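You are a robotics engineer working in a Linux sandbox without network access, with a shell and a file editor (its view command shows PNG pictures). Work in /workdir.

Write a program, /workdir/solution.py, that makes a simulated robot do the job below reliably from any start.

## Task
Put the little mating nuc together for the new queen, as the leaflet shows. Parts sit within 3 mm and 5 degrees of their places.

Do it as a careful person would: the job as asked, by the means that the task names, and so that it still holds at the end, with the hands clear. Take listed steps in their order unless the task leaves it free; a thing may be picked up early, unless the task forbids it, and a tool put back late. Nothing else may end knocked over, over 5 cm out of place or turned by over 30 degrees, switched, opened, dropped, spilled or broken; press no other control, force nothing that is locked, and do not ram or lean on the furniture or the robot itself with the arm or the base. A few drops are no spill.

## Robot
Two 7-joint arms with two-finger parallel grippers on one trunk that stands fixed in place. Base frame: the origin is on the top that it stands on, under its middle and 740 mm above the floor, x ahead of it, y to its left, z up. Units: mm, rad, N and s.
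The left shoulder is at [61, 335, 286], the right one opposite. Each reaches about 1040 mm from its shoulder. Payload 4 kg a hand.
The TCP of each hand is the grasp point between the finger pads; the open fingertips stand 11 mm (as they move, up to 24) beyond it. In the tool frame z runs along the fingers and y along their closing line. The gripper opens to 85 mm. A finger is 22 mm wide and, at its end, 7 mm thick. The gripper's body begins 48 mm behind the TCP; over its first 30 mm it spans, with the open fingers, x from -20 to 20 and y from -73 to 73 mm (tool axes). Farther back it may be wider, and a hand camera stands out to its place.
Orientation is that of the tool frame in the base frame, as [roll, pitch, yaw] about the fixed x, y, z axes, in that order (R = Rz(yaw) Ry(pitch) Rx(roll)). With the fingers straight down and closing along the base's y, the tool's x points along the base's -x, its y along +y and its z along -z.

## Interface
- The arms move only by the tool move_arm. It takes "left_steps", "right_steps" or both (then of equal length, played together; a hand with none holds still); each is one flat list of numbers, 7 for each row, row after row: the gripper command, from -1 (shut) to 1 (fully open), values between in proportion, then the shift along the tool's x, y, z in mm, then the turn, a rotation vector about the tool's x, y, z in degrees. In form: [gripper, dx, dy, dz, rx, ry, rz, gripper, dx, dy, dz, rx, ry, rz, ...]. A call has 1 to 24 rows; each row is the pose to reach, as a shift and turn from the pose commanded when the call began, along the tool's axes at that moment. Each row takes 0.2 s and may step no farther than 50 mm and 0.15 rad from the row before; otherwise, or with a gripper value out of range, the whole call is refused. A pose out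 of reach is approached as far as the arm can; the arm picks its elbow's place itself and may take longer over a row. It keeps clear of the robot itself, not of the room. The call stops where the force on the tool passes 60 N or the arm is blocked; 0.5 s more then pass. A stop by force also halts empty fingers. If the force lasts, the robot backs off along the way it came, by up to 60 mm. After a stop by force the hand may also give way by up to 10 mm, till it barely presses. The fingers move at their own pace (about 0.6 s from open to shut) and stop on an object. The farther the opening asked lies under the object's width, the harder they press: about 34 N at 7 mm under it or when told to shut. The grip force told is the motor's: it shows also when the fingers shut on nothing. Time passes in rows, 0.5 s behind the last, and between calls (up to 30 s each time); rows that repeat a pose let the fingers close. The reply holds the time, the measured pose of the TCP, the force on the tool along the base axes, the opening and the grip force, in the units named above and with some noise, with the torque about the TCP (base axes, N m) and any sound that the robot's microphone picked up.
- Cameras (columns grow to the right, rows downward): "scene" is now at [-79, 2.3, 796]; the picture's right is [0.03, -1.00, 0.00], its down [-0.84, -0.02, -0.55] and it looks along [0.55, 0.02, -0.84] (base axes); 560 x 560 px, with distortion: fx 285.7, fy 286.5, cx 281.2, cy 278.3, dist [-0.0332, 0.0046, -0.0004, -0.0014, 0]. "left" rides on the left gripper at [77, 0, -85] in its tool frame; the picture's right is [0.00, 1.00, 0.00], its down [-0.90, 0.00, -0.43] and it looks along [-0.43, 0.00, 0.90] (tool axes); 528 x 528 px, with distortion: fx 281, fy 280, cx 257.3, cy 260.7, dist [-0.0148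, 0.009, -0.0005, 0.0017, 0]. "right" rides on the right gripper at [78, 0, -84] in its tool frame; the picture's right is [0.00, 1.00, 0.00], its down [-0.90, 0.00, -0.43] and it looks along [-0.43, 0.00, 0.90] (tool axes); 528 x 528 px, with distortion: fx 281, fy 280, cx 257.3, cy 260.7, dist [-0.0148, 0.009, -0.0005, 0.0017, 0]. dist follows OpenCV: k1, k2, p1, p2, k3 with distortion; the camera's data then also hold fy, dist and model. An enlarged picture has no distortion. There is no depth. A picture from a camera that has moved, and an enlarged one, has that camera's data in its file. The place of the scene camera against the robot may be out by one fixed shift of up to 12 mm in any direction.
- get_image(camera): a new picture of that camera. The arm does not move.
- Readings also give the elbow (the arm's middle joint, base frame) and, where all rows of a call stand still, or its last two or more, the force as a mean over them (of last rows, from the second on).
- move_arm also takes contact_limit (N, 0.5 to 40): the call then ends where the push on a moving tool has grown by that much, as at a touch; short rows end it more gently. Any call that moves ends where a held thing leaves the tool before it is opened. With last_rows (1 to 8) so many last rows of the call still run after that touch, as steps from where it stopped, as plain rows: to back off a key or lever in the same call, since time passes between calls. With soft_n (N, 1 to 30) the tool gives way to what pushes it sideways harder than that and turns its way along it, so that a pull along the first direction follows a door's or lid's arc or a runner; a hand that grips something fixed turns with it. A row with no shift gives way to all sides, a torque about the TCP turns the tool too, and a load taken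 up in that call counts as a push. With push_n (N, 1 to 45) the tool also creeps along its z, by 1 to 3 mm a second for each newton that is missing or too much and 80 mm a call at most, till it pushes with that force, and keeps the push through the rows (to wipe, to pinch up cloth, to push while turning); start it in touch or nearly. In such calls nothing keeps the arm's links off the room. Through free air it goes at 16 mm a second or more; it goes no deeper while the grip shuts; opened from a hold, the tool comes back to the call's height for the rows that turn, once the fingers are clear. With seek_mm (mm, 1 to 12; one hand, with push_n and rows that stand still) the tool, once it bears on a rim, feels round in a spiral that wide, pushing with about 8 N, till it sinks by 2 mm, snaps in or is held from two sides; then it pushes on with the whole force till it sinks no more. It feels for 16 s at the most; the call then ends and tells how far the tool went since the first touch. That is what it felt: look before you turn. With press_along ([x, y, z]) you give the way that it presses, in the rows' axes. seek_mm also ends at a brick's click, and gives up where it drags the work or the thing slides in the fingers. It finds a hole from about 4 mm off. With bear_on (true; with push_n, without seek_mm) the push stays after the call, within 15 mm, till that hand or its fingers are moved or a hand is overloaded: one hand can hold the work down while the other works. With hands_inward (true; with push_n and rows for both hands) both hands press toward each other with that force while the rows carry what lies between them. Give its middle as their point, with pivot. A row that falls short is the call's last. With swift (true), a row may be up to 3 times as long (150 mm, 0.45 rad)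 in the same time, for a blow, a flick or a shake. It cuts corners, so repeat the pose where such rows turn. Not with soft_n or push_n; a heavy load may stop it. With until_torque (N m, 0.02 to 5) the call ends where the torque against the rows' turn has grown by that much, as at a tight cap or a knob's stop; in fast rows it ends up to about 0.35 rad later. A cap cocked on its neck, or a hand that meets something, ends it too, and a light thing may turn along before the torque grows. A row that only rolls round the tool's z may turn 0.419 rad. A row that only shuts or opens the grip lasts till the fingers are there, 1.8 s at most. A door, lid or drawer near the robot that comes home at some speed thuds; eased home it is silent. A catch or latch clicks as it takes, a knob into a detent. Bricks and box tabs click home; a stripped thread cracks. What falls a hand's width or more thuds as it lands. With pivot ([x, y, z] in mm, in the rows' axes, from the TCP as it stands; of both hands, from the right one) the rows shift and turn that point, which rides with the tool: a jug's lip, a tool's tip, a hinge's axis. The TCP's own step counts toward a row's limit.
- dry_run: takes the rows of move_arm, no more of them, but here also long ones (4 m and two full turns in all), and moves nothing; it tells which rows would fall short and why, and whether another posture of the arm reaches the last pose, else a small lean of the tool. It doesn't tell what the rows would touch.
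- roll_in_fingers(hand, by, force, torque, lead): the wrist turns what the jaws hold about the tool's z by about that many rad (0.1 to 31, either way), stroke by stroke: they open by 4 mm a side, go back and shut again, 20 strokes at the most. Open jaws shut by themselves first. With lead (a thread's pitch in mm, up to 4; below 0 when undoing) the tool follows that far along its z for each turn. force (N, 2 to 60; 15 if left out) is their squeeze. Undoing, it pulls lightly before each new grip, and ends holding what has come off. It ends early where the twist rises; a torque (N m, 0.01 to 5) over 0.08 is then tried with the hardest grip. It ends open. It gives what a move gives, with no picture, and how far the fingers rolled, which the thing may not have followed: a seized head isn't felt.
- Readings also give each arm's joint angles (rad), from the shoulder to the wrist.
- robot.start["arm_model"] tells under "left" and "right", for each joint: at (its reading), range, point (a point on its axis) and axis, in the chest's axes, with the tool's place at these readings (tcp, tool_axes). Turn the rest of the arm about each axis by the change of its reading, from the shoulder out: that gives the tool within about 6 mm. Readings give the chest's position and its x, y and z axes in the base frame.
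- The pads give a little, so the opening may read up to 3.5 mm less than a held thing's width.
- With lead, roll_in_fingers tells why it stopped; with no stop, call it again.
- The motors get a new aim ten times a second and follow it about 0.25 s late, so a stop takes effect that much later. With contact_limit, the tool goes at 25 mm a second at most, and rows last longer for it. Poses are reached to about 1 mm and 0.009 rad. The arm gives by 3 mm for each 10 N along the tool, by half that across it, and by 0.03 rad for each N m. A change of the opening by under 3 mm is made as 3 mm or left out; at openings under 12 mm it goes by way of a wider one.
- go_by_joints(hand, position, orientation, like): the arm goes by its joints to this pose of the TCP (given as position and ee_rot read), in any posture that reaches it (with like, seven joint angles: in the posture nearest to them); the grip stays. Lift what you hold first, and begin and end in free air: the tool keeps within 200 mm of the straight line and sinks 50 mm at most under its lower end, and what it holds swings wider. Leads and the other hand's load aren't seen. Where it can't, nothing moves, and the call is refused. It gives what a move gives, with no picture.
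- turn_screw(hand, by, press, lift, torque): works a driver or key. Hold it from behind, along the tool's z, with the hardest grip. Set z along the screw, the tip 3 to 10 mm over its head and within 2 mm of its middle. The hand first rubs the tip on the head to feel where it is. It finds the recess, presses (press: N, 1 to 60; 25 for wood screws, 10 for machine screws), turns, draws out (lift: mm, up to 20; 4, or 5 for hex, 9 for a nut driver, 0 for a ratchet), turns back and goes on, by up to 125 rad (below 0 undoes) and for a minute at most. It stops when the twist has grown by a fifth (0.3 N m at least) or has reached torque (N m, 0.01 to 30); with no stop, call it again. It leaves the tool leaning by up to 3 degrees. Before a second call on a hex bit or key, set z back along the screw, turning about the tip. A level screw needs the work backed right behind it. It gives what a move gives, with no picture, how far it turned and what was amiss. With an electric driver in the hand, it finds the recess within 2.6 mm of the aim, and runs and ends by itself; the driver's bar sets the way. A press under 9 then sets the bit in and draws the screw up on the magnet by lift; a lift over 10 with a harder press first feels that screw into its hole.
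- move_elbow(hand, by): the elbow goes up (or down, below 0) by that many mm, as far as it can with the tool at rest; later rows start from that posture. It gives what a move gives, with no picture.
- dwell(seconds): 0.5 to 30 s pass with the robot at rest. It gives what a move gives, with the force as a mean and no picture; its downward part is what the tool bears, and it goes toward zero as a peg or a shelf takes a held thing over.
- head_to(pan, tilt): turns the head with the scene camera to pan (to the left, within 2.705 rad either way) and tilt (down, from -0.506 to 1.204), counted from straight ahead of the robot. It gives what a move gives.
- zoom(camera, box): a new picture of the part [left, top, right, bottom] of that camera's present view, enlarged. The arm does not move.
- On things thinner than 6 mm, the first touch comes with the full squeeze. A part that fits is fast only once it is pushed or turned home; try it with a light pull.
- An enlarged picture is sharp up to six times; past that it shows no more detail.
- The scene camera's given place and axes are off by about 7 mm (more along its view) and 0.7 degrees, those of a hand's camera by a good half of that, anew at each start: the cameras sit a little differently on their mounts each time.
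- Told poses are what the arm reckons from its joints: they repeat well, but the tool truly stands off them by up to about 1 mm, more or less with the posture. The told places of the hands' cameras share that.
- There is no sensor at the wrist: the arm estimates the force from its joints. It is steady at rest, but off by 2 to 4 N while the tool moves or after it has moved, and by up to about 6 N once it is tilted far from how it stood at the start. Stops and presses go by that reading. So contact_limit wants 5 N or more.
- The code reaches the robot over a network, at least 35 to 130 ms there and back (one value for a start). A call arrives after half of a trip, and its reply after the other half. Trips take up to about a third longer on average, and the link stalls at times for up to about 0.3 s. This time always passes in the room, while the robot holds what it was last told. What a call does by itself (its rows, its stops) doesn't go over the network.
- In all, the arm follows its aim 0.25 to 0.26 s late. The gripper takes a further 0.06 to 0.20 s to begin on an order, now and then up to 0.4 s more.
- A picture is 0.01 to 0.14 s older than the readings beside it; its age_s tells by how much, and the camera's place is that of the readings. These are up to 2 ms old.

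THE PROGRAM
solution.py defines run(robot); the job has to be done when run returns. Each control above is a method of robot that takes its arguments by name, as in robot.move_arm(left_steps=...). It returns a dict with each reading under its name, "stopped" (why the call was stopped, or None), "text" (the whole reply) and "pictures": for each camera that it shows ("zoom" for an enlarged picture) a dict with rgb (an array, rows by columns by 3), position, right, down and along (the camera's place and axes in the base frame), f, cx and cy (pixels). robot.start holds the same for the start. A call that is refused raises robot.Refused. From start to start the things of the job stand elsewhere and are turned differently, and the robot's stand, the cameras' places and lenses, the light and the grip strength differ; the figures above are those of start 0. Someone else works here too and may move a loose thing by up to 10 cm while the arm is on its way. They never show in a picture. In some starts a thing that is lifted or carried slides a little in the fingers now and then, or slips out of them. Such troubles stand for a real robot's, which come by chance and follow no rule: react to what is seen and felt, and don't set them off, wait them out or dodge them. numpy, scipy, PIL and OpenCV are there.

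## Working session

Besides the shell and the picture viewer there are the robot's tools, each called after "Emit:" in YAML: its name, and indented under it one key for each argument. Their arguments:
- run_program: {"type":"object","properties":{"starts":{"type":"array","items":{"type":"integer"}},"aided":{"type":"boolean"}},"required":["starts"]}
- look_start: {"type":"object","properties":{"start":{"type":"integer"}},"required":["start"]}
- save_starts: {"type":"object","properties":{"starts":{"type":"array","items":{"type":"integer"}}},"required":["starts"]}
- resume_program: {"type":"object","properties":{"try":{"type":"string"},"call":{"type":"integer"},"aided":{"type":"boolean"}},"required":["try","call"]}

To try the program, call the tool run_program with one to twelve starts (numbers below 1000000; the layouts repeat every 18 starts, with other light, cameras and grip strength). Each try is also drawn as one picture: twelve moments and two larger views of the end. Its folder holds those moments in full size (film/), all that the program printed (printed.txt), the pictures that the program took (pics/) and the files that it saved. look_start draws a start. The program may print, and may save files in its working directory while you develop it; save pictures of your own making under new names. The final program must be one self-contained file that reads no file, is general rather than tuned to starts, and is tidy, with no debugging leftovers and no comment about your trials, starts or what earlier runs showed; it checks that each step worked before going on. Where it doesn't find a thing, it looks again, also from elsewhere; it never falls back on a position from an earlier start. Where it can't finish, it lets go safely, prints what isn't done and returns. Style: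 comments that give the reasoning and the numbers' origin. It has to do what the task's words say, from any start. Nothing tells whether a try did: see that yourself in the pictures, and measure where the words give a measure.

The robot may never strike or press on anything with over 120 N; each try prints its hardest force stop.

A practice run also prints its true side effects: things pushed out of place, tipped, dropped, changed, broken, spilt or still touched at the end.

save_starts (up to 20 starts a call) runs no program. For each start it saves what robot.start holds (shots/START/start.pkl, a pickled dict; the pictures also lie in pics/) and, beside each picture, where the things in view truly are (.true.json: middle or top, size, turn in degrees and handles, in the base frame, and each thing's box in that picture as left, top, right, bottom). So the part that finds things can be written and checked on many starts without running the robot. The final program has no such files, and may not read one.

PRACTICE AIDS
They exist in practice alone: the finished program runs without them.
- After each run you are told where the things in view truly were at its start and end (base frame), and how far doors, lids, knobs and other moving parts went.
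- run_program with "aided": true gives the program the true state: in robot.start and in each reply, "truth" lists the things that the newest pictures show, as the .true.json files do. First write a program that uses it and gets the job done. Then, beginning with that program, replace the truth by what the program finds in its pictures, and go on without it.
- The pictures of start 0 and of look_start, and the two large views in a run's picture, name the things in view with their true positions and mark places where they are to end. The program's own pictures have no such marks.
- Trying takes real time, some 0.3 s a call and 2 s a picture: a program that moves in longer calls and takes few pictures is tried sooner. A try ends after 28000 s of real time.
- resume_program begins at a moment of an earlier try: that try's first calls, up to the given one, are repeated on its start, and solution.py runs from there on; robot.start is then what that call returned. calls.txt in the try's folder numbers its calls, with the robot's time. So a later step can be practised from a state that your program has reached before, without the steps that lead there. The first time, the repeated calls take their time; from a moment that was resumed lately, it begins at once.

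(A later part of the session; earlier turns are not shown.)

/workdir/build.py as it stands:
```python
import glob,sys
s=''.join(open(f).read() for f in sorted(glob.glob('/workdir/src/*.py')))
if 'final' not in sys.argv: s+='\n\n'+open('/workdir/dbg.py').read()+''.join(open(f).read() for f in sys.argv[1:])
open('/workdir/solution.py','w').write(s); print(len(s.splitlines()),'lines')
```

```bash
cd /workdir; sed -n 1,310p src/i_job.py
```

```text
# ---------------------------------------------------------------- the job

STEEPEST = 52  # degrees of lean; with more, the gripper's body comes down to the things around
HOVER = 55  # mm back from a grip, where the hand stops for a last look
TRIES = 9  # at one part


class Job(Watch):
    def __init__(self, robot):
        super().__init__(robot)
        self.restless = 0  # failed tries at the present part; each makes the next choice of grip more random
        self.onlooker = None  # the other hand while it watches a part go in; False if it can't
        self.finishes = {}  # what last_grips has worked out in the present try

    # ---- planning

    def at_stop(self, seat, stop, held):
        """The tool's pose for a part (held: its pose in the tool frame) at an offset from its seat."""
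        return self.body.T @ pose(stop) @ seat @ inv(held)

    def beside_nuc(self, points):
        """How far outside the nuc's footprint these points are; 0 or less in and over it."""
        return BODY.distance(apply(inv(self.body.T), points) * (1, 1, 0) + EZ)

    def strain(self, arm, tool):
        """The cost of a tool pose: for its lean, and for being near the ends of the arm's reach."""
        if lean(tool) > STEEPEST or not (arm.might_reach(tool) and arm.might_reach(backed(tool, HOVER))):
            return np.inf
        span = np.linalg.norm(apply(tool, (0, 0, -310)) - arm.points[1])
        return lean(tool) / 40 + max(span - 640, 360 - span, 0) / 40

    def room(self, part, T, tool, width, more):
        """The gap around a gripper that comes up to a part at T, opened by so much more than its width, and shuts."""
        others = self.things(part) + [self.mast]
        coming = [self.gap(backed(tool, by), min(width + more, 85), others) for by in (0, 12, 30, HOVER)]
        # The part itself only has to pass between jaws that are open by 2 mm a side, so its gap is scaled up.
        own = [9 * self.gap(backed(tool, by), width + 4, [Thing(part.shape, T)]) - 3 for by in (0, 12)]
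        return min(self.gap(tool, width, others), *coming, *own)

    def room_at_seat(self, part, seat, held, width):
        """The gap around the gripper as it lets go at the seat and leaves, and around the part just above the nuc."""
        tool = self.at_stop(seat, (0, 0, 0), held)
        others, loose = self.things(part) + [self.mast], self.things(part, self.body) + [self.mast]
        above = self.gap(self.at_stop(seat, part.stops[1], held), width, loose, Thing(part.shape, held))
        return min(above, *(self.gap(backed(tool, by), width + RELEASE, others) for by in (0, 15, HOVER)))

    def way_in(self, arm, part, seat, held, width, start, q):
        """Rows that carry a part to its first stop, if the arm can also go on from there to the seat."""
        poses = [self.at_stop(seat, stop, held) for stop in (part.stops[0], (0, 0, 0))]
        way = self.route(arm, poses[0], start, q, Thing(part.shape, held), part, width)
        if way and arm.follow(way[1], rows_between(*poses) + rows_between(poses[1], backed(poses[1], HOVER))):
            return way[0]
        return None

    def lifted(self, part, tool, grip):
        """Up from a grip till the part is clear of its rack or whatever it lies among: straight up, unless something
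        hangs over it and a slanting way is free."""
        others, load, best, end = self.things(part), Thing(part.shape, inv(grip.T)), -np.inf, None
        for way in np.vstack([EZ, np.c_[0.4 * COMPASS, np.ones(8)], np.c_[0.9 * COMPASS, np.ones(8)]]):
            least = 2
            for by in range(3, 140, 4):
                gap = self.gap(pose(by * way) @ tool, grip.width, others, load)
                least = min(least, gap)
                if least <= best or (by > 24 and gap > 8):
                    break
            if least > best:  # a slanting way has to be better than straight up by more than the poses' error
                best, end = least + (1.5 if end is None else 0), pose(by * way) @ tool
        return end

    def way_to_grip(self, arm, part, grip, opening):
        """Rows to just short of a grip, if the arm can also take the part up; with the pose and the joints then."""
        tool = part.T @ grip.T
        hover, up = backed(tool, HOVER), self.lifted(part, tool, grip)
        way = self.route(arm, hover, opening=opening)
        course = way and arm.follow(way[1], rows_between(hover, tool) + rows_between(tool, up))
        return course and (way[0], up, course[-1])

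    def side_by_side(self, first, second):
        """The gap between the grippers of two grips on one part, while one comes and the other goes."""
        up = shift(z=1000)  # away from the table
        return min(self.gap(up @ backed(moving.T, by), min(moving.width + 12, 85),
                            [Thing(gripper_shape(round(still.width)), up @ still.T)])
                   for moving, still in ((first, second), (second, first)) for by in (0, 25))

    def last_grips(self, arm, part, beside=None, least=5):
        """The grips with which this arm can put the part in, as (cost, grip), the cheap ones first. If the other
        hand's grip is given, only those that leave the least gap to that hand."""
        def strains(grip):
            return np.array([self.strain(arm, self.body.T @ seat @ grip.T) for seat in part.seats])

        def works(grip):
            costs = strains(grip)
            holds = [(part, part.seats[i], inv(grip.T), grip.width) for i in np.argsort(costs)[:3] if costs[i] < np.inf]
            with self.imagined(self.other(arm), *self.other(arm).home):
                return any(self.room_at_seat(*hold) > -0.5 and self.way_in(arm, *hold, *arm.home) for hold in holds)

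        if (arm, part) not in self.finishes:
            options = [(grip.cost + strains(grip).min(), grip) for grip in part.grips]
            self.finishes[arm, part] = sorted(options, key=lambda option: option[0])[:80], lru_cache(None)(works)
        options, checked = self.finishes[arm, part]
        for cost, grip in options:
            if cost < np.inf and (gap := self.side_by_side(beside, grip) if beside else 20) > least and checked(grip):
                yield cost + max(20 - gap, 0) / 8, grip

    def spare_grips(self, part):
        """For a part that lies awkwardly or in a tight spot: the best of its usual and odd grips, and some of them
        bent in random steps for as long as the room grows."""
        def merit(grip):
            tool = part.T @ grip.T
            if lean(tool) > STEEPEST or bearing(part.shape, grip) < 30:
                return -np.inf
            return min(self.room(part, part.T, tool, grip.width, 8), 5) - grip.cost / 4

        odd = sorted(odd_grips(part.shape, part.T), key=merit)
        found = odd[-40:]
        for grip in sorted(part.grips, key=merit)[-8:] + odd[-6:]:
            best, amounts = merit(grip.bent(0, 0, 0, 0)), np.zeros(4)
            for size in np.geomspace(1, 0.25, 70):
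                tried = amounts + RANDOM.normal(0, size, 4) * (6, 1, 10, 4)
                if (gained := merit(grip.bent(*tried))) > best:
                    best, amounts = gained, tried
            found.append(grip.bent(*amounts))
        return found

    def ways_to_take(self, part, pressed):
        """The hand, the grip and the opening to take a part up with, for putting it in or else for handing it over,
        the best first. When pressed, it tries spare grips, asks for less room, and may take the part to lay it down."""
        choice = part.grips + self.spare_grips(part) if pressed else part.grips
        least = 1 - 0.5 * self.restless if pressed else 1.2

        @lru_cache(None)
        def pick_cost(grip):
            """The cost of the tight room, and by how much the jaws open beyond the width: 16 mm, or else 8."""
            gaps = [(self.room(part, part.T, part.T @ grip.T, grip.width, more), more) for more in (16, 8)]
            return min((max(6 - gap, 0) / 2 + (more < 16) if gap > least else np.inf, more) for gap, more in gaps)

        @lru_cache(None)
        def seat_cost(grip, number):
            gap = self.room_at_seat(part, part.seats[number], inv(grip.T), grip.width)
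            return max(2 - gap, 0) if gap > -0.5 else np.inf

        def takeover_cost(arm, grip):
            return next(self.last_grips(self.other(arm), part, grip), [15 if pressed else np.inf])[0]

        def feasible(arm, grip, opening, number):
            with self.imagined(self.other(arm), *self.other(arm).parked):
                for start in ((arm.T, arm.q), arm.home):
                    with self.imagined(arm, *start):
                        way = self.way_to_grip(arm, part, grip, opening)
                    if way and (number is None or any(
                            self.way_in(arm, part, part.seats[number], inv(grip.T), grip.width, *onward)
                            for onward in (way[1:], arm.home))):
                        return True
            return False

        options = []
        for arm, grip in itertools.product(self.arms.values(), choice):
            tool = part.T @ grip.T
            cost = grip.cost + self.strain(arm, tool) + apart(arm.T, tool) / 1000 + angle(arm.T, tool) / 400
            cost += 1.5 * self.restless * RANDOM.random()
            options.append((cost + 6, arm, grip, None))
            for number, seat in enumerate(part.seats):
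                there = self.body.T @ seat @ grip.T
                options.append((cost + self.strain(arm, there) + angle(tool, there) / 400, arm, grip, number))
        # Best first: the costly checks are made only for an option that is still the cheapest without them.
        queue = [(cost, i, False) for i, (cost, *_) in enumerate(options) if cost < np.inf]
        heapq.heapify(queue)
        while queue:
            cost, i, checked = heapq.heappop(queue)
            _, arm, grip, number = options[i]
            extra, more = pick_cost(grip)
            if not checked:
                if extra < np.inf:
                    extra += takeover_cost(arm, grip) if number is None else seat_cost(grip, number)
                if extra < np.inf:
                    heapq.heappush(queue, (cost + extra, i, True))
            elif feasible(arm, grip, min(grip.width + more, 85), number):
                yield arm, grip, min(grip.width + more, 85)

    def plan_entry(self, arm, part):
        """The seat for the part as this hand holds it and the rows to its first stop, or None."""
        tools = [self.at_stop(seat, (0, 0, 0), part.T) for seat in part.seats]
        costs = [self.strain(arm, tool) + angle(arm.T, tool) / 400 + self.restless * RANDOM.random() for tool in tools]
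        for i in np.argsort(costs):
            if costs[i] < np.inf and self.room_at_seat(part, part.seats[i], part.T, part.grip.width) > -1.5:
                rows = self.way_in(arm, part, part.seats[i], part.T, part.grip.width, arm.T, arm.q)
                if rows:
                    return part.seats[i], rows
        return None

    def plan_meeting(self, giver, part):
        """The other hand's grip, and the giver's rows to a pose in the air where the hands lean toward each other."""
        taker, options = self.other(giver), []
        # Both arms reach these places. One beside the nuc is better, for what falls into the nuc is hard to get out.
        places = np.array([(x, y, z) for x, z in ((380, 270), (470, 270), (560, 250), (420, 380))
                           for y in (0, 150, -150)])
        risks = np.clip(80 - self.beside_nuc(places), 0, 80) / 30 + (places[:, 2] + np.abs(places[:, 1]) / 2) / 200
        places = list(zip(places, risks))
        for cost, grip in itertools.islice(self.last_grips(taker, part, Grip(inv(part.T), part.grip.width, 0), 3), 12):
            second = part.T @ grip.T
            across, down = unit(EZ - second[:3, 2]), unit(EZ + second[:3, 2] + 1e-3 * EX)
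            R = Rotation.align_vectors([-giver.side * EY, -EZ], [across, down], [10, 1])[0].as_matrix()
            for (place, risk), yaw, pitch in itertools.product(places, (0, 25, -25),
                                                               (0, 25, -25, 50, -50, 90, -90, 135, -135, 180)):
                T = pose(place) @ turn(EZ, yaw) @ turn(EY, pitch) @ pose(R=R) @ pose(-second[:3, 3] / 2)
                steepest = max(lean(T), lean(T @ second))
                if steepest < 110 and giver.might_reach(T) and taker.might_reach(T @ second):
                    effort = steepest / 30 + abs(yaw) / 60 + angle(giver.T, T) / 300 + risk
                    options.append((cost + effort + self.restless * RANDOM.random(), grip, T))
        for _, grip, T in sorted(options, key=lambda option: option[0])[:200]:
            way = self.route(giver, T)
            if way and giver.follow(way[1], rows_between(T, backed(T, 70))):
                with self.imagined(giver, T, way[1]):
                    tool = T @ part.T @ grip.T
                    second = self.route(taker, backed(tool, HOVER), opening=grip.width + 12)
                    if second and taker.follow(second[1], rows_between(backed(tool, HOVER), tool)):
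                        return grip, way[0]
        return None

    def plan_laying(self, arm, part):
        """Rows to 12 mm over a free spot of the board, best of all so that one hand can take the part from there to
        its seat; or None."""
        others = self.obstacles(arm)
        spots = np.array([(x, y, MAT) for x in range(-380, 381, 40) for y in range(-120, 121, 40)])
        spots, inside = apply(self.board.T, spots), (BOARD.high - np.abs(spots))[:, :2].min(1)
        around = [Thing(RACKS, self.board.T)] + [t for t in others if t is not self.board]
        room = np.min([t.shape.distance(apply(inv(t.place(self.tools())), spots + 10 * EZ)) for t in around], 0)
        room = np.minimum(np.minimum(room, inside) - part.shape.radius, 70)  # with 70 mm, it can be taken in any way
        last = [(a, *found) for a in self.arms.values() for found in itertools.islice(self.last_grips(a, part), 8)]
        rests = [pose(R=R) for R in sorted(part.shape.rests, key=lambda R: lean(pose(R=R) @ inv(part.T)))[:2]]
        # If the hand can't lie that flat, the part is set on an edge and tips over the rest of the way.
        flat = rests[0] @ inv(part.T)
        tipped = [turn(np.cross(flat[:3, 2], -EZ), lean(flat) - 35) @ rests[0]] if lean(flat) > 35 else []
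        options = [(14, raised(part.source @ inv(part.T), 12))]  # a large part may fit only where it came from
        for R, i, yaw in itertools.product(rests + tipped, np.argsort(-room)[:50], range(0, 360, 45)):
            T = turn(EZ, heading(self.board.T) + yaw) @ R
            corners = apply(T, part.shape.corners)
            T = pose(spots[i] - (*corners[:, :2].mean(0), corners[:, 2].min())) @ T
            tool = T @ inv(part.T)
            if arm.might_reach(tool):
                onward = min([cost + self.strain(a, T @ grip.T) for a, cost, grip in last] + [6])
                onward = 12 if tipped and R is tipped[0] else onward
                far = np.linalg.norm(spots[i] - middle_of(self.body))
                options.append((min(self.strain(arm, tool), 5) + onward + far / 300 - room[i] / 15, raised(tool, 12)))
        free = (tool for _, tool in sorted(options, key=lambda option: option[0])
                if self.gap(tool, part.grip.width + 12, others, part) > 8)
        return next((way[0] for tool in itertools.islice(free, 40) if (way := self.route(arm, tool))), None)

    def plan_push(self, part):
        """For a part that lies against something: a hand, its pose with the shut fingertips behind the part, and the
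        level shift that would push the part into the open; or None."""
        skin, middle = part.shape.skin, middle_of(part)
        spots, normals = apply(part.T, skin["points"]), skin["normals"] @ part.T[:3, :3].T
        tall = self.things(part, self.board) + [self.mast]
        around = tall + [Thing(RACKS, self.board.T)]

        def distances(points, things):
            return np.min([t.shape.distance(apply(inv(t.place(self.tools())), points)) for t in things], 0)

        def gap_at(way, things):
            return distances(apply(pose(way) @ part.T, part.shape.probes), things).min()

        def free(arm, tool, way):
            gaps = [self.gap(pose(k * way) @ tool, 0, around) for k in np.linspace(0, 1, 5)]
            if min(*gaps, self.gap(tool, 0, [part])) > 2:
                with self.imagined(self.other(arm), *self.other(arm).parked):
                    return self.route(arm, backed(tool, HOVER))
            return None

        least, options = min(gap_at(0 * EX, around), 0) - 1.5, []
        for degrees, length in itertools.product(range(0, 360, 15), (50, 85, 120)):
            way = apply(turn(EZ, degrees), length * EX)
            inside = (BOARD.high - np.abs(apply(inv(self.board.T), middle + way)))[:2].min()
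            gain = min(gap_at(way, tall), inside, 60)  # even without any, a push may bring down a part that leans
            if inside > 20 and min(gap_at(k * way, around) for k in np.linspace(0.1, 1, 7)) > least:
                # A push that is out of line with the part's middle turns it more than it moves it.
                behind = spots[(normals @ unit(way) < -0.7) & (distances(spots - 20 * unit(way), tall + [part]) > 12)]
                aside = np.abs((behind - middle) @ unit(np.cross(EZ, way)))
                options += [(aside[i] - gain + length / 10, behind[i], way) for i in np.argsort(aside)[:12:3]]
        for _, spot, way in sorted(options, key=lambda option: option[0])[:100]:
            for slant, yaw, arm in itertools.product((0, 20, -20), range(0, 360, 90), self.arms.values()):
                tool = turn(way, slant) @ turn(EZ, yaw + np.degrees(np.arctan2(way[1], way[0]))) @ DOWN
                tool = backed(pose(spot - 20 * unit(way)) @ tool, fingertip(0))
                tool = raised(tool, max(spot[2] - 4, MAT + 2) - apply(tool, gripper_probes(0)[0])[:, 2].min())
                if free(arm, tool, way):
                    return arm, tool, way
        return None

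    # ---- doing

    def close_on(self, arm, part, grip, T):
        """Feel the way to a grip on a part at T and shut the jaws; they must stop at the part's width."""
        tool, opening = T @ grip.T, arm.asked
        self.play(arm, rows_between(arm.T, backed(tool, 22), mm=17))
        goal = unturned(tool, arm.T, fingertip(grip.width) * EZ)
        if self.feel_to(arm, goal, start=backed(goal, 22)) and (apart(arm.T, goal) < 1.2 or self.feel_to(arm, goal)):
            if not part.round and bearing(part.shape, grip.bent(0, -2, 0, 0)) < 0.6 * bearing(part.shape, grip):
                # For so shallow a grip the tips feel for the ground, and back off by as far as shutting swings them.
                swing = fingertip(grip.width) - fingertip(opening)
                touched = not self.feel_to(arm, backed(goal, -4 - swing), mm=1.5)
                self.play(arm, [backed(arm.T, swing + 0.5)])
                T = arm.T @ inv(grip.T) if touched else T
            self.jaws(arm, 0)
            if max(grip.width - 4, 0.8) < arm.opening < grip.width + 2.5:
                part.holder, part.grip, part.views, part.fallen = arm.name, grip, [], False
                part.T = part.anchor = pinched(part, inv(arm.T) @ T)
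                return
            self.jaws(arm, opening)
        self.play(arm, rows_between(arm.T, backed(tool, HOVER), mm=20))
        raise Trouble(f"the {arm.name} hand got no proper grip on the {part.name}")
```

```bash
cd /workdir; sed -n 311,610p src/i_job.py
```

```text
    def reach_for(self, part):
        """Bring a hand to just short of a grip on the part; gives the hand and the grip, or None if there is no way."""
        for pressed in (False, True):
            for arm, grip, opening in itertools.islice(self.ways_to_take(part, pressed), 3):
                self.park(self.other(arm))
                if way := self.plan_or_tidy(arm, self.way_to_grip, part, grip, opening):
                    arm.asked = opening
                    self.travel(arm, way[0][-1], way[0])
                    return arm, grip
        return None

    def pick(self, part):
        part.sure = False
        found = self.reach_for(part)
        if found is None:
            raise Hemmed(f"there is no way to take the {part.name} and put it in")
        (arm, grip), before = found, part.T
        opening = arm.asked
        score = self.track(part, part.views + [self.look(arm, middle_of(part), part.shape.radius + 25)])
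        if score < SEEN * (1 if part.views else 2) or displacement(part.shape, before, part.T) > 7:
            raise Trouble(f"the {part.name} is not where it was")
        if self.room(part, part.T, part.T @ grip.T, grip.width, opening - grip.width) < -0.5 * self.restless:
            raise Hemmed(f"there is no room for the fingers at the {part.name}")
        part.source = part.T
        self.close_on(arm, part, grip, part.T)
        up = self.lifted(part, arm.T, grip)
        if not self.feel_to(arm, pose(15 * unit(up[:3, 3] - arm.T[:3, 3])) @ arm.T, force=18):
            self.let_go(arm, part, opening)
            raise Trouble(f"the {part.name} is caught on something")
        self.travel(arm, up, rows_between(arm.T, up, mm=25))
        self.track_held(part, [self.look(arm)], fresh=True)

    def let_go(self, arm, part, opening):
        """Open so far and draw back; once the fingers are clear they open fully, to be out of the camera's way."""
        part.T, part.holder, part.sure = part.place(self.tools()), None, False
        self.jaws(arm, opening)
        clear, away = backed(arm.T, 14), backed(arm.T, HOVER)
        room = self.gap(away, 85, self.obstacles(arm)) > 10
        self.play(arm, [clear] + rows_between(clear, away, mm=25) + [away], then_open=85 if room else None)

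    def hand_over(self, giver, part):
        """Pass the part to the other hand in the air, into a grip by which it can be put in."""
        taker = self.other(giver)
        self.park(taker)
        plan = self.plan_or_tidy(giver, self.plan_meeting, part)
        if plan is None:
            self.set_down(giver, part)
            raise Trouble(f"the {part.name} can't be put in as it was held")
        grip, rows = plan
        self.travel(giver, rows[-1], rows)
        self.track_held(part, [self.look(giver)])
        taker.asked = min(grip.width + 12, 85)
        seen = Thing(part.shape, part.place(self.tools()))  # the part as the taker's own camera places it
        self.travel(taker, backed(seen.T @ grip.T, HOVER))
        if self.track(seen, [self.look(taker, middle_of(seen), part.shape.radius + 25)], part) < SEEN / 2:
            self.set_down(giver, part)
            raise Trouble(f"the {part.name} is not held as was thought")
        opening = part.grip.width + 12
        self.close_on(taker, part, grip, seen.T)
        self.jaws(giver, opening)
        self.play(giver, rows_between(giver.T, backed(giver.T, 70), mm=20))
        self.park(giver)
        self.track_held(part, [self.look(taker)], fresh=True)

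    def set_down(self, arm, part):
        self.park(self.other(arm))
        rows = self.plan_or_tidy(arm, self.plan_laying, part)
        if not rows:
            raise Trouble(f"there is no place to lay the {part.name} down")
        self.travel(arm, rows[-1], rows)
        self.feel_to(arm, raised(rows[-1], -13), mm=2)
        self.let_go(arm, part, part.grip.width + 12)

    def make_room(self, part):
        """Lay aside the loose part that is in the way of the most grips on this one; if there is none, push this one
        away from what it lies against."""
        holds = [(part.T @ grip.T, grip.width + 8) for grip in part.grips if lean(part.T @ grip.T) < STEEPEST]
        holds = [hold for hold in holds if self.gap(*hold, [self.board, self.body]) > -2]
        blame = {other: sum(self.gap(*hold, [other]) < min(self.gap(*hold, []), 2) for hold in holds)
                 for other in self.parts if other is not part and other.T is not None and other.holder is None}
        if any(blame.values()):
            other = max(blame, key=blame.get)
            self.find(other)
            self.pick(other)
            self.set_down(self.arms[other.holder], other)
        elif plan := self.plan_push(part):
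            arm, tool, way = plan
            self.park(self.other(arm))
            arm.asked = 0
            self.travel(arm, backed(tool, HOVER))
            if not self.feel_to(arm, backed(tool, -3)):
                self.play(arm, [raised(arm.T, 1)])
            self.feel_to(arm, pose(way) @ arm.T, force=10)
            self.play(arm, rows_between(arm.T, backed(pose(-5 * unit(way)) @ arm.T, HOVER), mm=20))
            part.T, part.views = pose(way * 0.7) @ part.T, []  # as a rule it turns and lags behind

    def call_onlooker(self, arm, part, seat):
        """Bring the other hand to where it sees the part going in, if it can get there and hasn't been called yet."""
        if self.onlooker is None:
            self.onlooker = False
            with suppress(Trouble):
                points = apply(self.body.T @ raised(seat, part.stops[1][2]), part.shape.hull)
                self.go_and_see(self.other(arm), points, (), (65, 55, 75), (300, 360), [part, self.body], 35)
                self.onlooker = self.other(arm)

    def sight(self, arm, part, seat, close=False):
        """Measure the held part and the body in the same pictures, so that the camera's own errors cancel."""
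        key, anchor, before = apply(part.place(self.tools()), part.key), part.anchor, self.body.T
        views = [self.look(arm, key, 70)] if close and part.shape.radius < 100 else []
        views.append(self.look(arm))
        if not self.onlooker and self.track_held(part, views) > 2.5:  # so large a slip needs two eyes to measure it
            self.call_onlooker(arm, part, seat)
            if self.onlooker:
                part.anchor = anchor
        side = self.onlooker and self.look(self.onlooker, middle_of(self.body) + 40 * EZ, 170)
        # A body that was moved far fits in many wrong places; it needs a proper search.
        score = self.track(self.body, [side] if side else views)
        self.body.sure = score > 0.75 * SEEN and displacement(BODY, before, self.body.T) < 7
        if not self.body.sure:
            raise Trouble("the nuc body is not where it was")
        if side:
            self.track_held(part, views, side=side)

    def misfit(self, part, lower=0):
        """How far a part, set so many mm lower, is from its seat, where 1 is the task's 3 mm or 5 degrees."""
        T = raised(inv(self.body.T) @ part.place(self.tools()), -lower)
        return min(max(np.linalg.norm(apply(T, part.shape.middle) - apply(seat, part.shape.middle)) / 3,
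                       (tilt(T) if part.round else angle(T, seat)) / 5) for seat in part.seats)

    def try_entry(self, arm, part, seat, stops, nudge):
        """Lower the part from stop to stop, setting it right on the way; tells whether it got home."""
        def tool(stop):
            return unturned(self.at_stop(seat, stop + nudge, part.T), arm.T, apply(part.T, part.key))

        def lower(above, stop, force=7, mm=3):
            return self.feel_to(arm, tool(stop), force, mm, tool(above)) and arm.T[2, 3] < tool(stop)[2, 3] + 1.5

        above = stops[0]
        for number, stop in enumerate(stops[1:]):
            if not lower(above, stop, mm=3 if number else 5):
                return False
            self.sight(arm, part, seat, close=not number)
            off = apply(arm.T @ part.T, part.key) - apply(tool(stop) @ part.T, part.key)
            if number and displacement(part.shape, arm.T @ part.T, tool(stop) @ part.T) > 3:
                return False  # a corner is caught, and the part turns in the fingers
            above = stop
            if not number and (np.linalg.norm(off[:2]) > 0.6 or angle(arm.T, tool(stop)) > 0):
                above = stop - 3 * EZ  # the last free millimetres serve to set it right
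                lower(stop, above)
        # A part that is home stops the hand within a millimetre or two of where it should, or slips a little.
        if lower(above, 3 * EZ, part.push, 3 if above[2] < 30 else 5):
            lower(3 * EZ, -5 * EZ, part.push, 1.5)
        reached = (inv(self.body.T) @ arm.T @ part.T)[2, 3] - seat[2, 3]
        if not -3.7 < reached < 2.2:
            return False
        self.track_held(part, [self.look(arm)])  # it may have stayed behind while the fingers slid on
        return self.misfit(part, reached) < 0.9

    def rise_to(self, arm, part, seat, stop):
        """Straight up, till the part is at least as high as this stop."""
        rise = self.at_stop(seat, stop, part.T)[2, 3] - arm.T[2, 3]
        if rise > 0:
            self.play(arm, rows_between(arm.T, raised(arm.T, rise), mm=10))

    def seat_part(self, arm, part, seat):
        """Try the entry till it works: three times as measured, then a little to each side. Tells whether it did."""
        stops, self.onlooker = part.stops, None
        nudges = [0 * EX] * 3 + [mm * sign * way for mm in (0.8, 1.6) for way in part.nudges for sign in (1, -1)]
        for count, nudge in enumerate(nudges):
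            # The roof hides the body from the hand that holds it; and two eyes may do what one has failed at.
            if count == (0 if part.shape is ROOF or self.restless else 2):
                self.call_onlooker(arm, part, seat)
            for _ in range(3):
                self.sight(arm, part, seat)
                goal = self.at_stop(seat, stops[0], part.T)
                if displacement(part.shape, arm.T @ part.T, goal @ part.T) < 4:
                    break
                if self.room_at_seat(part, seat, part.T, part.grip.width) < -1.5:
                    return False
                self.feel_to(arm, goal)
            if self.try_entry(arm, part, seat, stops, nudge):
                return True
            stops = [part.stops[1] + 6 * EZ] + part.stops[1:]
            self.rise_to(arm, part, seat, stops[0])
        return False

    def insert(self, arm, part, seat, rows):
        self.travel(arm, rows[-1], rows)
        try:
            if not self.seat_part(arm, part, seat):
                self.body.sure = False
                raise Trouble(f"the {part.name} does not go in")
        except Trouble:
            if part.held:
                self.rise_to(arm, part, seat, part.stops[0])
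            raise
        self.let_go(arm, part, part.grip.width + RELEASE)
        # The touch has told that it is in. It could still have come up with the fingers, or fallen over.
        view = self.look(arm)
        self.track(self.body, [view])
        part.T = placed = self.body.T @ seat
        there, in_sight = agreement([view], part, self.things()), len(view.outline(part, self.things(part))) > 60
        best = self.track(part, [view])
        sunk = min(part.T[2, 3] - placed[2, 3], 0)  # it can't lie too low; one camera just judges depth poorly
        if in_sight and (best < SEEN / 2 or (self.misfit(part, sunk) > 0.8 and there < 0.75 * best)):
            raise Trouble(f"the {part.name} may not sit right")
        part.T = placed

    def install(self, part):
        self.find(self.body)
        self.finishes.clear()
        for arm in self.arms.values():  # a hold that has had its chances is given up
            held = self.load(arm)
            if held and (held is not part or (self.restless and self.restless % 2 == 0)):
                self.set_down(arm, held)
        for other in self.parts:  # one that fell as it was laid aside has to be known before a hand comes near it
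            if other.fallen and other.T is None and other is not part:
                with suppress(Trouble):
                    self.find(other)
        if not part.held:
            self.find(part, afresh=self.restless in (1, 4))
            if self.misfit(part) < 3 and part.views:
                self.track(self.body, part.views)
            if self.misfit(part) < 0.85:
                return
            try:
                self.pick(part)
            except Hemmed:
                if self.restless:
                    self.make_room(part)
                raise
        self.park(self.other(self.arms[part.holder]))
        plan = self.plan_or_tidy(self.arms[part.holder], self.plan_entry, part)
        if plan is None:
            self.hand_over(self.arms[part.holder], part)
            plan = self.plan_or_tidy(self.arms[part.holder], self.plan_entry, part)
        if plan is None:
            raise Trouble(f"there is no way to the {part.name}'s place")
        self.insert(self.arms[part.holder], part, *plan)

    def get_bearings(self):
        """Survey the table, anew if that goes wrong; tells whether it worked."""
        for _ in range(3):
            for thing in (self.board, self.leaflet, self.body, *self.parts):
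                thing.T = None
            try:
                self.survey()
                return True
            except Exception as trouble:
                print(f"Looking again: {trouble}")
        return False

    def work_through(self, step):
        """Put in the parts of one step; returns those left. One that can't be taken now waits for the others, unless
        it has fallen into the nuc, where they would press it down."""
        left, failures = list(step), {part: 0 for part in step}
        while left and failures[left[0]] < TRIES:
            part = left[0]
            self.restless = max(failures[part] - 1, 0)
            try:
                self.install(part)
            except Exception as trouble:  # a refused call or a fit that breaks down is a failed try like any other
                print(f"Trying again: {trouble}")
                failures[part] += 1
                if isinstance(trouble, Hemmed) and self.beside_nuc(middle_of(part)[None])[0] > 0:
                    left.append(left.pop(0))
                continue
            part.T, part.holder = inv(self.body.T) @ part.T, self.body
            left.remove(part)
            print(f"The {part.name} is in.")
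        return left

    def clear_away(self):
        """Lay down what is still held and take both hands away."""
        for arm in self.arms.values():
            for action in (lambda: self.load(arm) and self.set_down(arm, self.load(arm)), lambda: self.park(arm)):
                try:
                    action()
                except (Trouble, self.robot.Refused) as trouble:
                    print(f"While clearing away: {trouble}")


def run(robot):
    job = Job(robot)
    if job.get_bearings():
        for step in job.steps:
            if job.work_through(step):  # a part is left out, and the next step would shut it out for good
                break
    job.clear_away()
    missing = [part.name for part in job.parts if part.holder is not job.body]
    print("Not done: " + ", ".join(missing) if missing else "The nuc is put together.")
```

```bash
cd /workdir; export OMP_NUM_THREADS=1 OPENBLAS_NUM_THREADS=1; cat lg.py; ls runs | tail -30; cat dbg.py | head -120
```

```text
import sys,re
# usage: lg.py run 'part name' occurrence_from count [moves]
L=open('runs/%s/log.txt'%sys.argv[1] if sys.argv[1][0]!='/' else sys.argv[1]+'/log.txt').read().split('==== install ')[1:]
if len(sys.argv)==2:
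    for i,b in enumerate(L):
        t=re.findall(r' t(\d+) ',b) or ['?']; e=re.findall(r'!!!! (.*)',b); print(i,b.split('\n')[0],'t',t[0],t[-1],'entries',b.count('sight<try_entry'),e[0][8:-1] if e else '')
    sys.exit()
a,b=(list(map(int,sys.argv[2].split('-')))*2)[:2]; mx=int(sys.argv[3]) if len(sys.argv)>3 else 999; out=[]
for blk in L[a:b+1]:
    for l in blk.split('\n'):
        if re.match(r'#\d+ t\d+ . (shift_to|travel<(park|go_and))',l) and 'STOP' not in l and 'all' not in sys.argv: continue
        l=re.sub(r'<(try_entry|seat_part|insert|close_on|pick|find|inspect|hand_over)(?=[< ]|$)','',l); l=re.sub(r'stopped in row (\d+).*',r'\1',l); l=re.sub(r'\[( *-?\d\.\d? *){7}\]','',l); l=re.sub(r' +',' ',l)
        if ' view ' in l: out.append(' v'+l.split()[2]+l.split()[3][0]); continue
        if 'track nuc body' in l: out.append(' |b '+' '.join(re.sub(r'True ','',l[15:]).split()[:2])); continue
        l=re.sub(r'track [a-z ]+','',l) if l.startswith(' track') and not out.append('') else l
        if l.startswith(' ') and re.match(r' [01]\.',l): out.append(l.replace('True ','')); continue
        if re.match(r'#\d+ t',l) and 'full' not in sys.argv: l=re.sub(r'\([^)]*\) ','',l,count=1)
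        out.append(('' if l.startswith(' track') else '\n')+l.replace('True ',''))
print('\n'.join(''.join(out).split('\n')[:mx]))
023_start80
023_start81
023_start82
023_start83
024_start84
024_start85
024_start86
024_start87
024_start88
024_start89
024_start90
024_start91
024_start92
024_start93
024_start94
024_start95
025_start100
025_start101
025_start103
025_start104
025_start105
025_start106
025_start107
025_start109
025_start96
025_start97
025_start98
025_start99
sim_start20
sim_start5
# ---- practice-only logging, appended to the program by build.py
import os, pickle, sys, time, warnings
warnings.filterwarnings("ignore", "Gimbal")
LOG = open("log.txt", "w")
def _f(T):
    return "None" if T is None else "(%.1f %.1f %.1f|%.1f %.1f %.1f)" % (*T[:3, 3], *Rotation.from_matrix(T[:3, :3]).as_euler("xyz", degrees=True))
def _who():
    f, names = sys._getframe(2), []
    while f and len(names) < 4:
        if f.f_code.co_name[0] not in "_<" and f.f_code.co_name not in ("run", "install", "work_through"):
            names.append(f.f_code.co_name)
        f = f.f_back
    return "<".join(names)
def _log(*a):
    print(*a, file=LOG, flush=True)
_S = dict(n=0, calls=0, clock=0); _CAP = [900]; _MOVES = []
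_run0 = run
def run(robot):
    try:
        _run0(robot)
    except KeyboardInterrupt:
        print("capped")
    finally:
        pickle.dump(_MOVES, open("moves.pk", "wb"))
def _wrap(cls, name):
    def deco(fn):
        old = getattr(cls, name)
        setattr(cls, name, lambda self, *a, **k: fn(old, self, *a, **k))
    return deco
@_wrap(Cell, "take_in")
def _take_in(old, self, reply):
    _S["calls"] += 1; _S["clock"] = reply["clock"]; _S["reply"] = reply
    return old(self, reply)
@_wrap(Cell, "play")
def _play(old, self, arm, rows, **k):
    stopped = "exc"
    if _S["clock"] > _CAP[0]:
        _CAP[0] = 1e9; raise KeyboardInterrupt
    _MOVES.append((arm.name, arm.T, rows[-1], k))
    try:
        stopped = old(self, arm, rows, **k)
        return stopped
    finally:
        r = _S["reply"]; _MOVES[-1] += (arm.T, stopped, _S["calls"])
        _log("#%d t%.0f %s %s n=%d" % (_S["calls"], _S["clock"], arm.name[0], _who(), len(rows)), _f(arm.T), "err", np.round(arm.T[:3, 3] - rows[-1][:3, 3], 1), "%.2f" % angle(arm.T, rows[-1]),
             "F", np.round(arm.force, 1), "o%.1f" % arm.opening, np.round(arm.q, 1) if len(rows) > 8 and not k else "", "STOP " + stopped[:90] if stopped else "")
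@_wrap(Cell, "look")
def _look(old, self, arm, *a):
    v = old(self, arm, *a)
    _S["n"] += 1; _S["calls"] += 1; v.n = _S["n"]
    cv2.imwrite("v%03d.png" % v.n, v.rgb[:, :, ::-1])
    pickle.dump(dict(f=v.f, centre=v.centre, told=v.told, camera=v.camera.name, mount=v.camera.mount, cast=v.camera.cast, tools=v.tools, openings=v.openings, balls=v.balls, state=_state(self)), open("v%03d.pk" % v.n, "wb"))
    _log("#%d view %d %s %s" % (_S["calls"], v.n, v.camera.name, _who()))
    return v
def _state(job):
    return [(t.T, "body" if t.holder is job.body else t.holder) for t in (job.board, job.leaflet, job.body, *job.parts)]
@_wrap(Watch, "track")
def _track(old, self, part, views, *a):
    before = part.T; score = old(self, part, views, *a)
    extra = "" if part is self.body else " inbody " + _f(inv(self.body.T) @ part.place(self.tools()))
    _log("   track", getattr(part, "name", "seen"), "%.2f" % score, "d%.1f" % displacement(part.shape, before, part.T), _f(part.T), extra)
    pickle.dump(_state(self), open("s%03d.pk" % views[-1].n, "wb"))
    return score
@_wrap(Watch, "track_held")
def _held(old, self, part, views, **k):
    before = part.T; slip = old(self, part, views, **k)
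    _log("   track", part.name, "%.2f" % agreement(views, part, self.things()), "d%.1f" % displacement(part.shape, before, part.T), "SLIP %.1f" % slip if slip else "", "JOINT" if k.get("side") else "",
         "slid " + _f(part.T @ part.grip.T), "inbody " + _f(inv(self.body.T) @ part.place(self.tools())))
    pickle.dump(_state(self), open("s%03d.pk" % views[-1].n, "wb"))
    return slip
@_wrap(Job, "try_entry")
def _entry(old, self, arm, part, seat, *a):
    ok = old(self, arm, part, seat, *a)
    _log("   ENTRY", part.name, ok, _f(inv(seat) @ inv(self.body.T) @ arm.T @ part.T))
    return ok
_best_of = best_of
def best_of(thing, poses, views, *a, **k):
    r = _best_of(thing, poses, views, *a, **k)
    _log("   best", getattr(thing, "name", "board/leaflet"), _who(), " ".join("%.2f" % s for s, _ in r), _f(r[0][1]))
    return r
@_wrap(Watch, "survey")
def _survey(old, self):
    old(self)
    _log("mounts", *[_f(c.mount) + str(np.round(c.cast[:2], 2)) for c in (self.scene, *(a.camera for a in self.arms.values()))])
    pickle.dump((_state(self), {c.name: (c.mount, c.cast) for c in (self.scene, *(a.camera for a in self.arms.values()))}), open("survey.pk", "wb"))
@_wrap(Watch, "inspect")
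def _inspect(old, self, part):
    ok = old(self, part)
    for v in part.views:
        pickle.dump(_state(self), open("s%03d.pk" % v.n, "wb"))
    return ok
@_wrap(Job, "ways_to_take")
def _plan(old, self, part, pressed):
    t = time.process_time()
    for arm, grip, opening in old(self, part, pressed):
        _log("== plan", part.name, arm.name, "w", grip.width, opening, "cost %.1f" % grip.cost, _f(grip.T), "lean %.0f" % lean(part.T @ grip.T), "%.1fs" % (time.process_time() - t))
        yield arm, grip, opening
    _log("== no plan", "%.1fs" % (time.process_time() - t))
@_wrap(Job, "install")
def _install(old, self, part):
    _log("==== install", part.name)
    try:
        return old(self, part)
    except Exception as e:
        _log("!!!!", repr(e))
        if not isinstance(e, Trouble):
            import traceback; _log(traceback.format_exc()); print("EXCEPTION", traceback.format_exc())
        raise
```

```bash
cd /workdir; export OMP_NUM_THREADS=1 OPENBLAS_NUM_THREADS=1; python lg.py 025_start103; python lg.py 025_start101; python lg.py 025_start99;  python lg.py 025_start104
```

```text
0 queen excluder t 86 129 entries 4 
1 feeder t 133 150 entries 0 there is no way to take the feeder and put it in'
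2 feeder t 156 207 entries 0 there is no way to take the feeder and put it in'
3 feeder t 213 257 entries 0 'the feeder is nowhere to be seen'
4 feeder t 262 293 entries 0 'the feeder is nowhere to be seen'
5 feeder t 297 330 entries 0 'the feeder is nowhere to be seen'
6 feeder t 334 374 entries 0 'the feeder is nowhere to be seen'
7 feeder t 380 489 entries 5 
8 comb frame t 493 512 entries 2 'the comb frame has left the fingers'
9 comb frame t 514 566 entries 0 'the comb frame is nowhere to be seen'
10 comb frame t 569 620 entries 0 
11 comb frame t 626 645 entries 0 'the comb frame has left the fingers'
12 comb frame t 647 705 entries 3 
13 comb frame t 710 747 entries 3 
14 vent slide t 750 818 entries 3 
15 entrance slide t 821 912 entries 3 
16 crown board t 916 943 entries 1 
17 cork t 947 968 entries 2 
18 cell plug t 971 992 entries 2 
19 roof t 996 1029 entries 2 
0 queen excluder t 83 102 entries 0 'the queen excluder has left the fingers'
1 queen excluder t 111 126 entries 0 there is no way to take the queen excluder and put it in'
2 queen excluder t 146 230 entries 0 there is no way to take the queen excluder and put it in'
3 queen excluder t 236 291 entries 0 there is no way to take the queen excluder and put it in'
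4 queen excluder t 297 351 entries 0 there is no way to take the queen excluder and put it in'
5 queen excluder t 358 455 entries 0 there is no way to take the queen excluder and put it in'
6 queen excluder t 461 515 entries 0 there is no way to take the queen excluder and put it in'
7 queen excluder t 520 622 entries 14 
8 feeder t 625 652 entries 3 
9 comb frame t 654 679 entries 3 
10 comb frame t 683 734 entries 11 
11 comb frame t 738 767 entries 3 
12 vent slide t 770 832 entries 3 
13 entrance slide t 835 902 entries 3 
14 crown board t 910 931 entries 1 
15 cork t 934 954 entries 2 
16 cell plug t 958 979 entries 2 
17 roof t 982 1033 entries 6 
0 queen excluder t 82 109 entries 4 
1 feeder t 112 136 entries 3 
2 comb frame t 140 162 entries 3 
3 comb frame t 164 188 entries 3 
4 comb frame t 196 250 entries 3 
5 vent slide t 254 358 entries 5 
6 entrance slide t 361 422 entries 3 
7 crown board t 426 456 entries 2 
8 cork t 460 481 entries 2 
9 cell plug t 484 515 entries 2 
10 roof t 519 536 entries 2 'the nuc body is not where it was'
11 roof t 538 570 entries 2 'the nuc body is not where it was'
12 roof t 573 609 entries 2 'the nuc body is not where it was'
13 roof t 611 685 entries 2 
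0 queen excluder t 97 124 entries 4 
1 feeder t 128 156 entries 3 
2 comb frame t 165 189 entries 3 
3 comb frame t 191 217 entries 3 
4 comb frame t 225 236 entries 0 'the comb frame has left the fingers'
5 comb frame t 241 308 entries 5 
6 vent slide t 311 336 entries 3 
7 entrance slide t 340 415 entries 5 
8 crown board t 418 446 entries 1 
9 cork t 449 469 entries 2 
10 cell plug t 479 500 entries 2 
11 roof t 510 534 entries 2 'the nuc body is not where it was'
12 roof t 537 600 entries 6 
```

```bash
cd /workdir; export OMP_NUM_THREADS=1 OPENBLAS_NUM_THREADS=1; python lg.py 025_start103 1-4 110 | cut -c1-220; cat ov.py
```

```text
feeder v18l v19l
 best feeder inspect 0.07 0.06 0.02 0.00 (414.2 361.8 152.6|-85.3 7.8 42.0)
 best feeder inspect 0.10 0.09 0.09 0.08 (416.7 359.5 147.4|84.2 -5.8 -136.1)
 best feeder inspect 0.11 0.10 0.09 0.09 (367.7 412.3 154.8|93.8 6.7 43.4) v20l v21l
 best feeder spot 0.18 0.07 0.04 0.01 0.00 0.00 (262.2 310.2 58.9|-94.4 -5.3 -21.0) v22l
 best feeder inspect 0.20 0.11 0.11 0.00 (310.6 295.4 193.9|-158.8 28.2 136.0)
 best feeder inspect 0.20 0.20 0.18 0.18 (312.5 295.4 194.6|-158.1 28.4 135.1)
 best feeder inspect 0.21 0.20 0.20 0.20 (314.5 294.4 196.3|-156.8 26.8 135.8)
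== no plan 0.0s
== no plan 3.9s
!!!! Hemmed('there is no way to take the feeder and put it in')

feeder v23l v24l
 best feeder inspect 0.10 0.07 0.00 0.00 (199.9 167.7 115.9|20.7 52.2 158.1)
 best feeder inspect 0.13 0.12 0.11 0.10 (161.5 216.3 160.2|-167.6 54.6 150.3)
 best feeder inspect 0.13 0.13 0.11 0.10 (161.8 216.5 160.8|-167.2 54.6 150.8) v25l v26l
 best feeder spot 0.00 0.00 0.00 0.00 0.00 0.00 (212.1 362.3 132.8|-21.6 27.7 91.7) v27r v28r v29r v30l v31l v32l v33s
 best feeder spot 0.18 0.17 0.00 0.00 0.00 0.00 (408.7 353.2 145.7|-80.8 27.7 66.6) v34l v35l
 best feeder inspect 0.32 0.31 0.03 0.03 (304.4 314.4 43.5|-69.7 76.3 61.8)
 best feeder inspect 0.18 0.13 0.12 0.08 (301.5 312.2 39.7|-52.3 82.2 79.4)
 best feeder inspect 0.21 0.13 0.11 0.07 (300.4 311.4 37.6|-34.7 84.2 97.2)
== no plan 0.0s
== no plan 3.2s
!!!! Hemmed('there is no way to take the feeder and put it in')

feeder v36r v37r v38r v39l v40l v41l v42s
 best feeder spot 0.00 0.00 0.00 0.00 0.00 0.00 (942.2 556.6 118.6|62.4 47.7 -6.9)
!!!! Trouble('the feeder is nowhere to be seen')

feeder v43r v44r v45r v46l v47l v48l v49s
 best feeder spot 0.00 0.00 0.00 0.00 0.00 0.00 (945.4 533.0 106.0|96.9 -2.5 81.6)
!!!! Trouble('the feeder is nowhere to be seen')

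from dev import *
SHAPES=[BOARD,LEAFLET,BODY]+[p.shape for st in list_steps() for p in st]
def things_of(state):
    L=[Thing(sh,T,h) for sh,(T,h) in zip(SHAPES,state)]
    for t in L:
        if t.holder=='body': t.holder=L[2]
    return L
def getview(d,n,cams=None):
    k=pickle.load(open(f'{d}/v{n:03d}.pk','rb')); c=Camera(k['camera']) if cams is None else cams[k['camera']]
    if cams is None: c.mount,c.cast=k['mount'],k['cast']
    T=k['told']; v=View(dict(rgb=cv2.imread(f'{d}/v{n:03d}.png')[:,:,::-1],f=k['f'],cx=k['centre'][0]+.5,cy=k['centre'][1]+.5,position=T[:3,3],right=T[:3,0],down=T[:3,1],along=T[:3,2]),c,k['tools'],k['openings'],k['balls'])
    v.before=things_of(k['state']); p=f'{d}/s{n:03d}.pk'; v.after=things_of(pickle.load(open(p,'rb'))) if os.path.exists(p) else v.before; v.n=n
    return v
if __name__=='__main__':
    a=sys.argv[1:]; raw='raw' in a; sv='sv' in a; sc=1.5 if 'big' in a else 1; ims=[]
    for x in a:
        if x in('raw','sv','big'): continue
        if not x.isdigit(): d=x if x[0]=='/' else 'runs/'+x; continue
        if sv:
            st,m=pickle.load(open(d+'/survey.pk','rb')); cams=newmounts()
            for c in cams: cams[c].mount,cams[c].cast=m[c]
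            v=getview(d,int(x),cams); L=things_of(st)
        else: v=getview(d,int(x)); L=v.after
        L=[t for t in L if t.T is not None]
        ims.append(label(overlay(v,[] if raw else [t for t in L if sv or t.shape not in(BOARD,LEAFLET)],L,sc),x))
    montage(ims,2 if sc>1 or len(ims)==4 else min(3,len(ims)))
```

```bash
cd /workdir; export OMP_NUM_THREADS=1 OPENBLAS_NUM_THREADS=1; python ov.py 025_start103 18 22 34 35 39 42; grep -n "best feeder\|best board" runs/025_start103/log.txt | cut -c1-200 | head -40
```

```text
6:   best board/leaflet survey<get_bearings 0.12 0.09 (482.9 13.3 -0.4|0.0 0.1 45.4)
8:   best board/leaflet survey<get_bearings 0.51 0.51 0.47 0.39 0.37 0.31 0.23 0.21 0.21 0.18 0.18 0.17 0.17 0.16 0.16 0.15 0.12 (261.6 224.3 0.3|-0.1 -0.0 41.2)
22:   best board/leaflet survey<get_bearings 0.14 0.09 (478.8 36.8 0.5|0.0 -0.2 46.0)
24:   best board/leaflet survey<get_bearings 0.14 0.13 0.12 0.08 0.08 0.07 0.07 0.06 0.05 0.05 0.05 0.03 0.03 0.02 0.02 (478.8 36.9 0.8|0.1 -0.2 46.1)
25:   best board/leaflet survey<get_bearings 0.19 0.11 0.10 0.09 0.09 0.08 0.08 0.05 0.05 0.04 0.04 0.03 0.03 0.03 0.03 (477.0 38.6 -0.4|0.1 -0.0 46.1)
26:   best board/leaflet survey<get_bearings 0.26 0.26 0.20 0.20 0.14 0.12 0.12 0.10 0.10 (264.6 235.9 0.5|0.0 0.0 37.6)
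37:   best feeder spot<survey<get_bearings 0.60 0.04 0.01 0.00 0.00 0.00 (415.2 366.4 156.8|-89.6 1.1 42.0)
87:   best feeder inspect<find 0.07 0.06 0.02 0.00 (414.2 361.8 152.6|-85.3 7.8 42.0)
88:   best feeder inspect<find 0.10 0.09 0.09 0.08 (416.7 359.5 147.4|84.2 -5.8 -136.1)
89:   best feeder inspect<find 0.11 0.10 0.09 0.09 (367.7 412.3 154.8|93.8 6.7 43.4)
94:   best feeder spot<find 0.18 0.07 0.04 0.01 0.00 0.00 (262.2 310.2 58.9|-94.4 -5.3 -21.0)
97:   best feeder inspect<find 0.20 0.11 0.11 0.00 (310.6 295.4 193.9|-158.8 28.2 136.0)
98:   best feeder inspect<find 0.20 0.20 0.18 0.18 (312.5 295.4 194.6|-158.1 28.4 135.1)
99:   best feeder inspect<find 0.21 0.20 0.20 0.20 (314.5 294.4 196.3|-156.8 26.8 135.8)
108:   best feeder inspect<find 0.10 0.07 0.00 0.00 (199.9 167.7 115.9|20.7 52.2 158.1)
109:   best feeder inspect<find 0.13 0.12 0.11 0.10 (161.5 216.3 160.2|-167.6 54.6 150.3)
110:   best feeder inspect<find 0.13 0.13 0.11 0.10 (161.8 216.5 160.8|-167.2 54.6 150.8)
115:   best feeder spot<find 0.00 0.00 0.00 0.00 0.00 0.00 (212.1 362.3 132.8|-21.6 27.7 91.7)
132:   best feeder spot<find 0.18 0.17 0.00 0.00 0.00 0.00 (408.7 353.2 145.7|-80.8 27.7 66.6)
137:   best feeder inspect<find 0.32 0.31 0.03 0.03 (304.4 314.4 43.5|-69.7 76.3 61.8)
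138:   best feeder inspect<find 0.18 0.13 0.12 0.08 (301.5 312.2 39.7|-52.3 82.2 79.4)
139:   best feeder inspect<find 0.21 0.13 0.11 0.07 (300.4 311.4 37.6|-34.7 84.2 97.2)
160:   best feeder spot<find 0.00 0.00 0.00 0.00 0.00 0.00 (942.2 556.6 118.6|62.4 47.7 -6.9)
178:   best feeder spot<find 0.00 0.00 0.00 0.00 0.00 0.00 (945.4 533.0 106.0|96.9 -2.5 81.6)
196:   best feeder spot<find 0.00 0.00 0.00 0.00 0.00 0.00 (969.4 512.8 135.9|65.0 35.8 1.0)
214:   best feeder spot<find 0.00 0.00 0.00 0.00 0.00 0.00 (988.7 583.1 97.0|-84.5 -4.2 54.0)
232:   best feeder spot<find 0.53 0.00 0.00 0.00 0.00 0.00 (152.8 -62.3 8.4|-1.8 15.0 129.8)
237:   best feeder inspect<find 0.59 0.59 0.23 0.00 (152.7 -62.3 8.0|-1.7 15.0 129.8)
238:   best feeder inspect<find 0.62 0.60 0.59 0.57 (152.6 -62.4 8.1|1.7 -15.0 -50.3)
239:   best feeder inspect<find 0.62 0.60 0.59 0.57 (152.6 -62.4 8.1|1.7 -15.0 -50.3)
```

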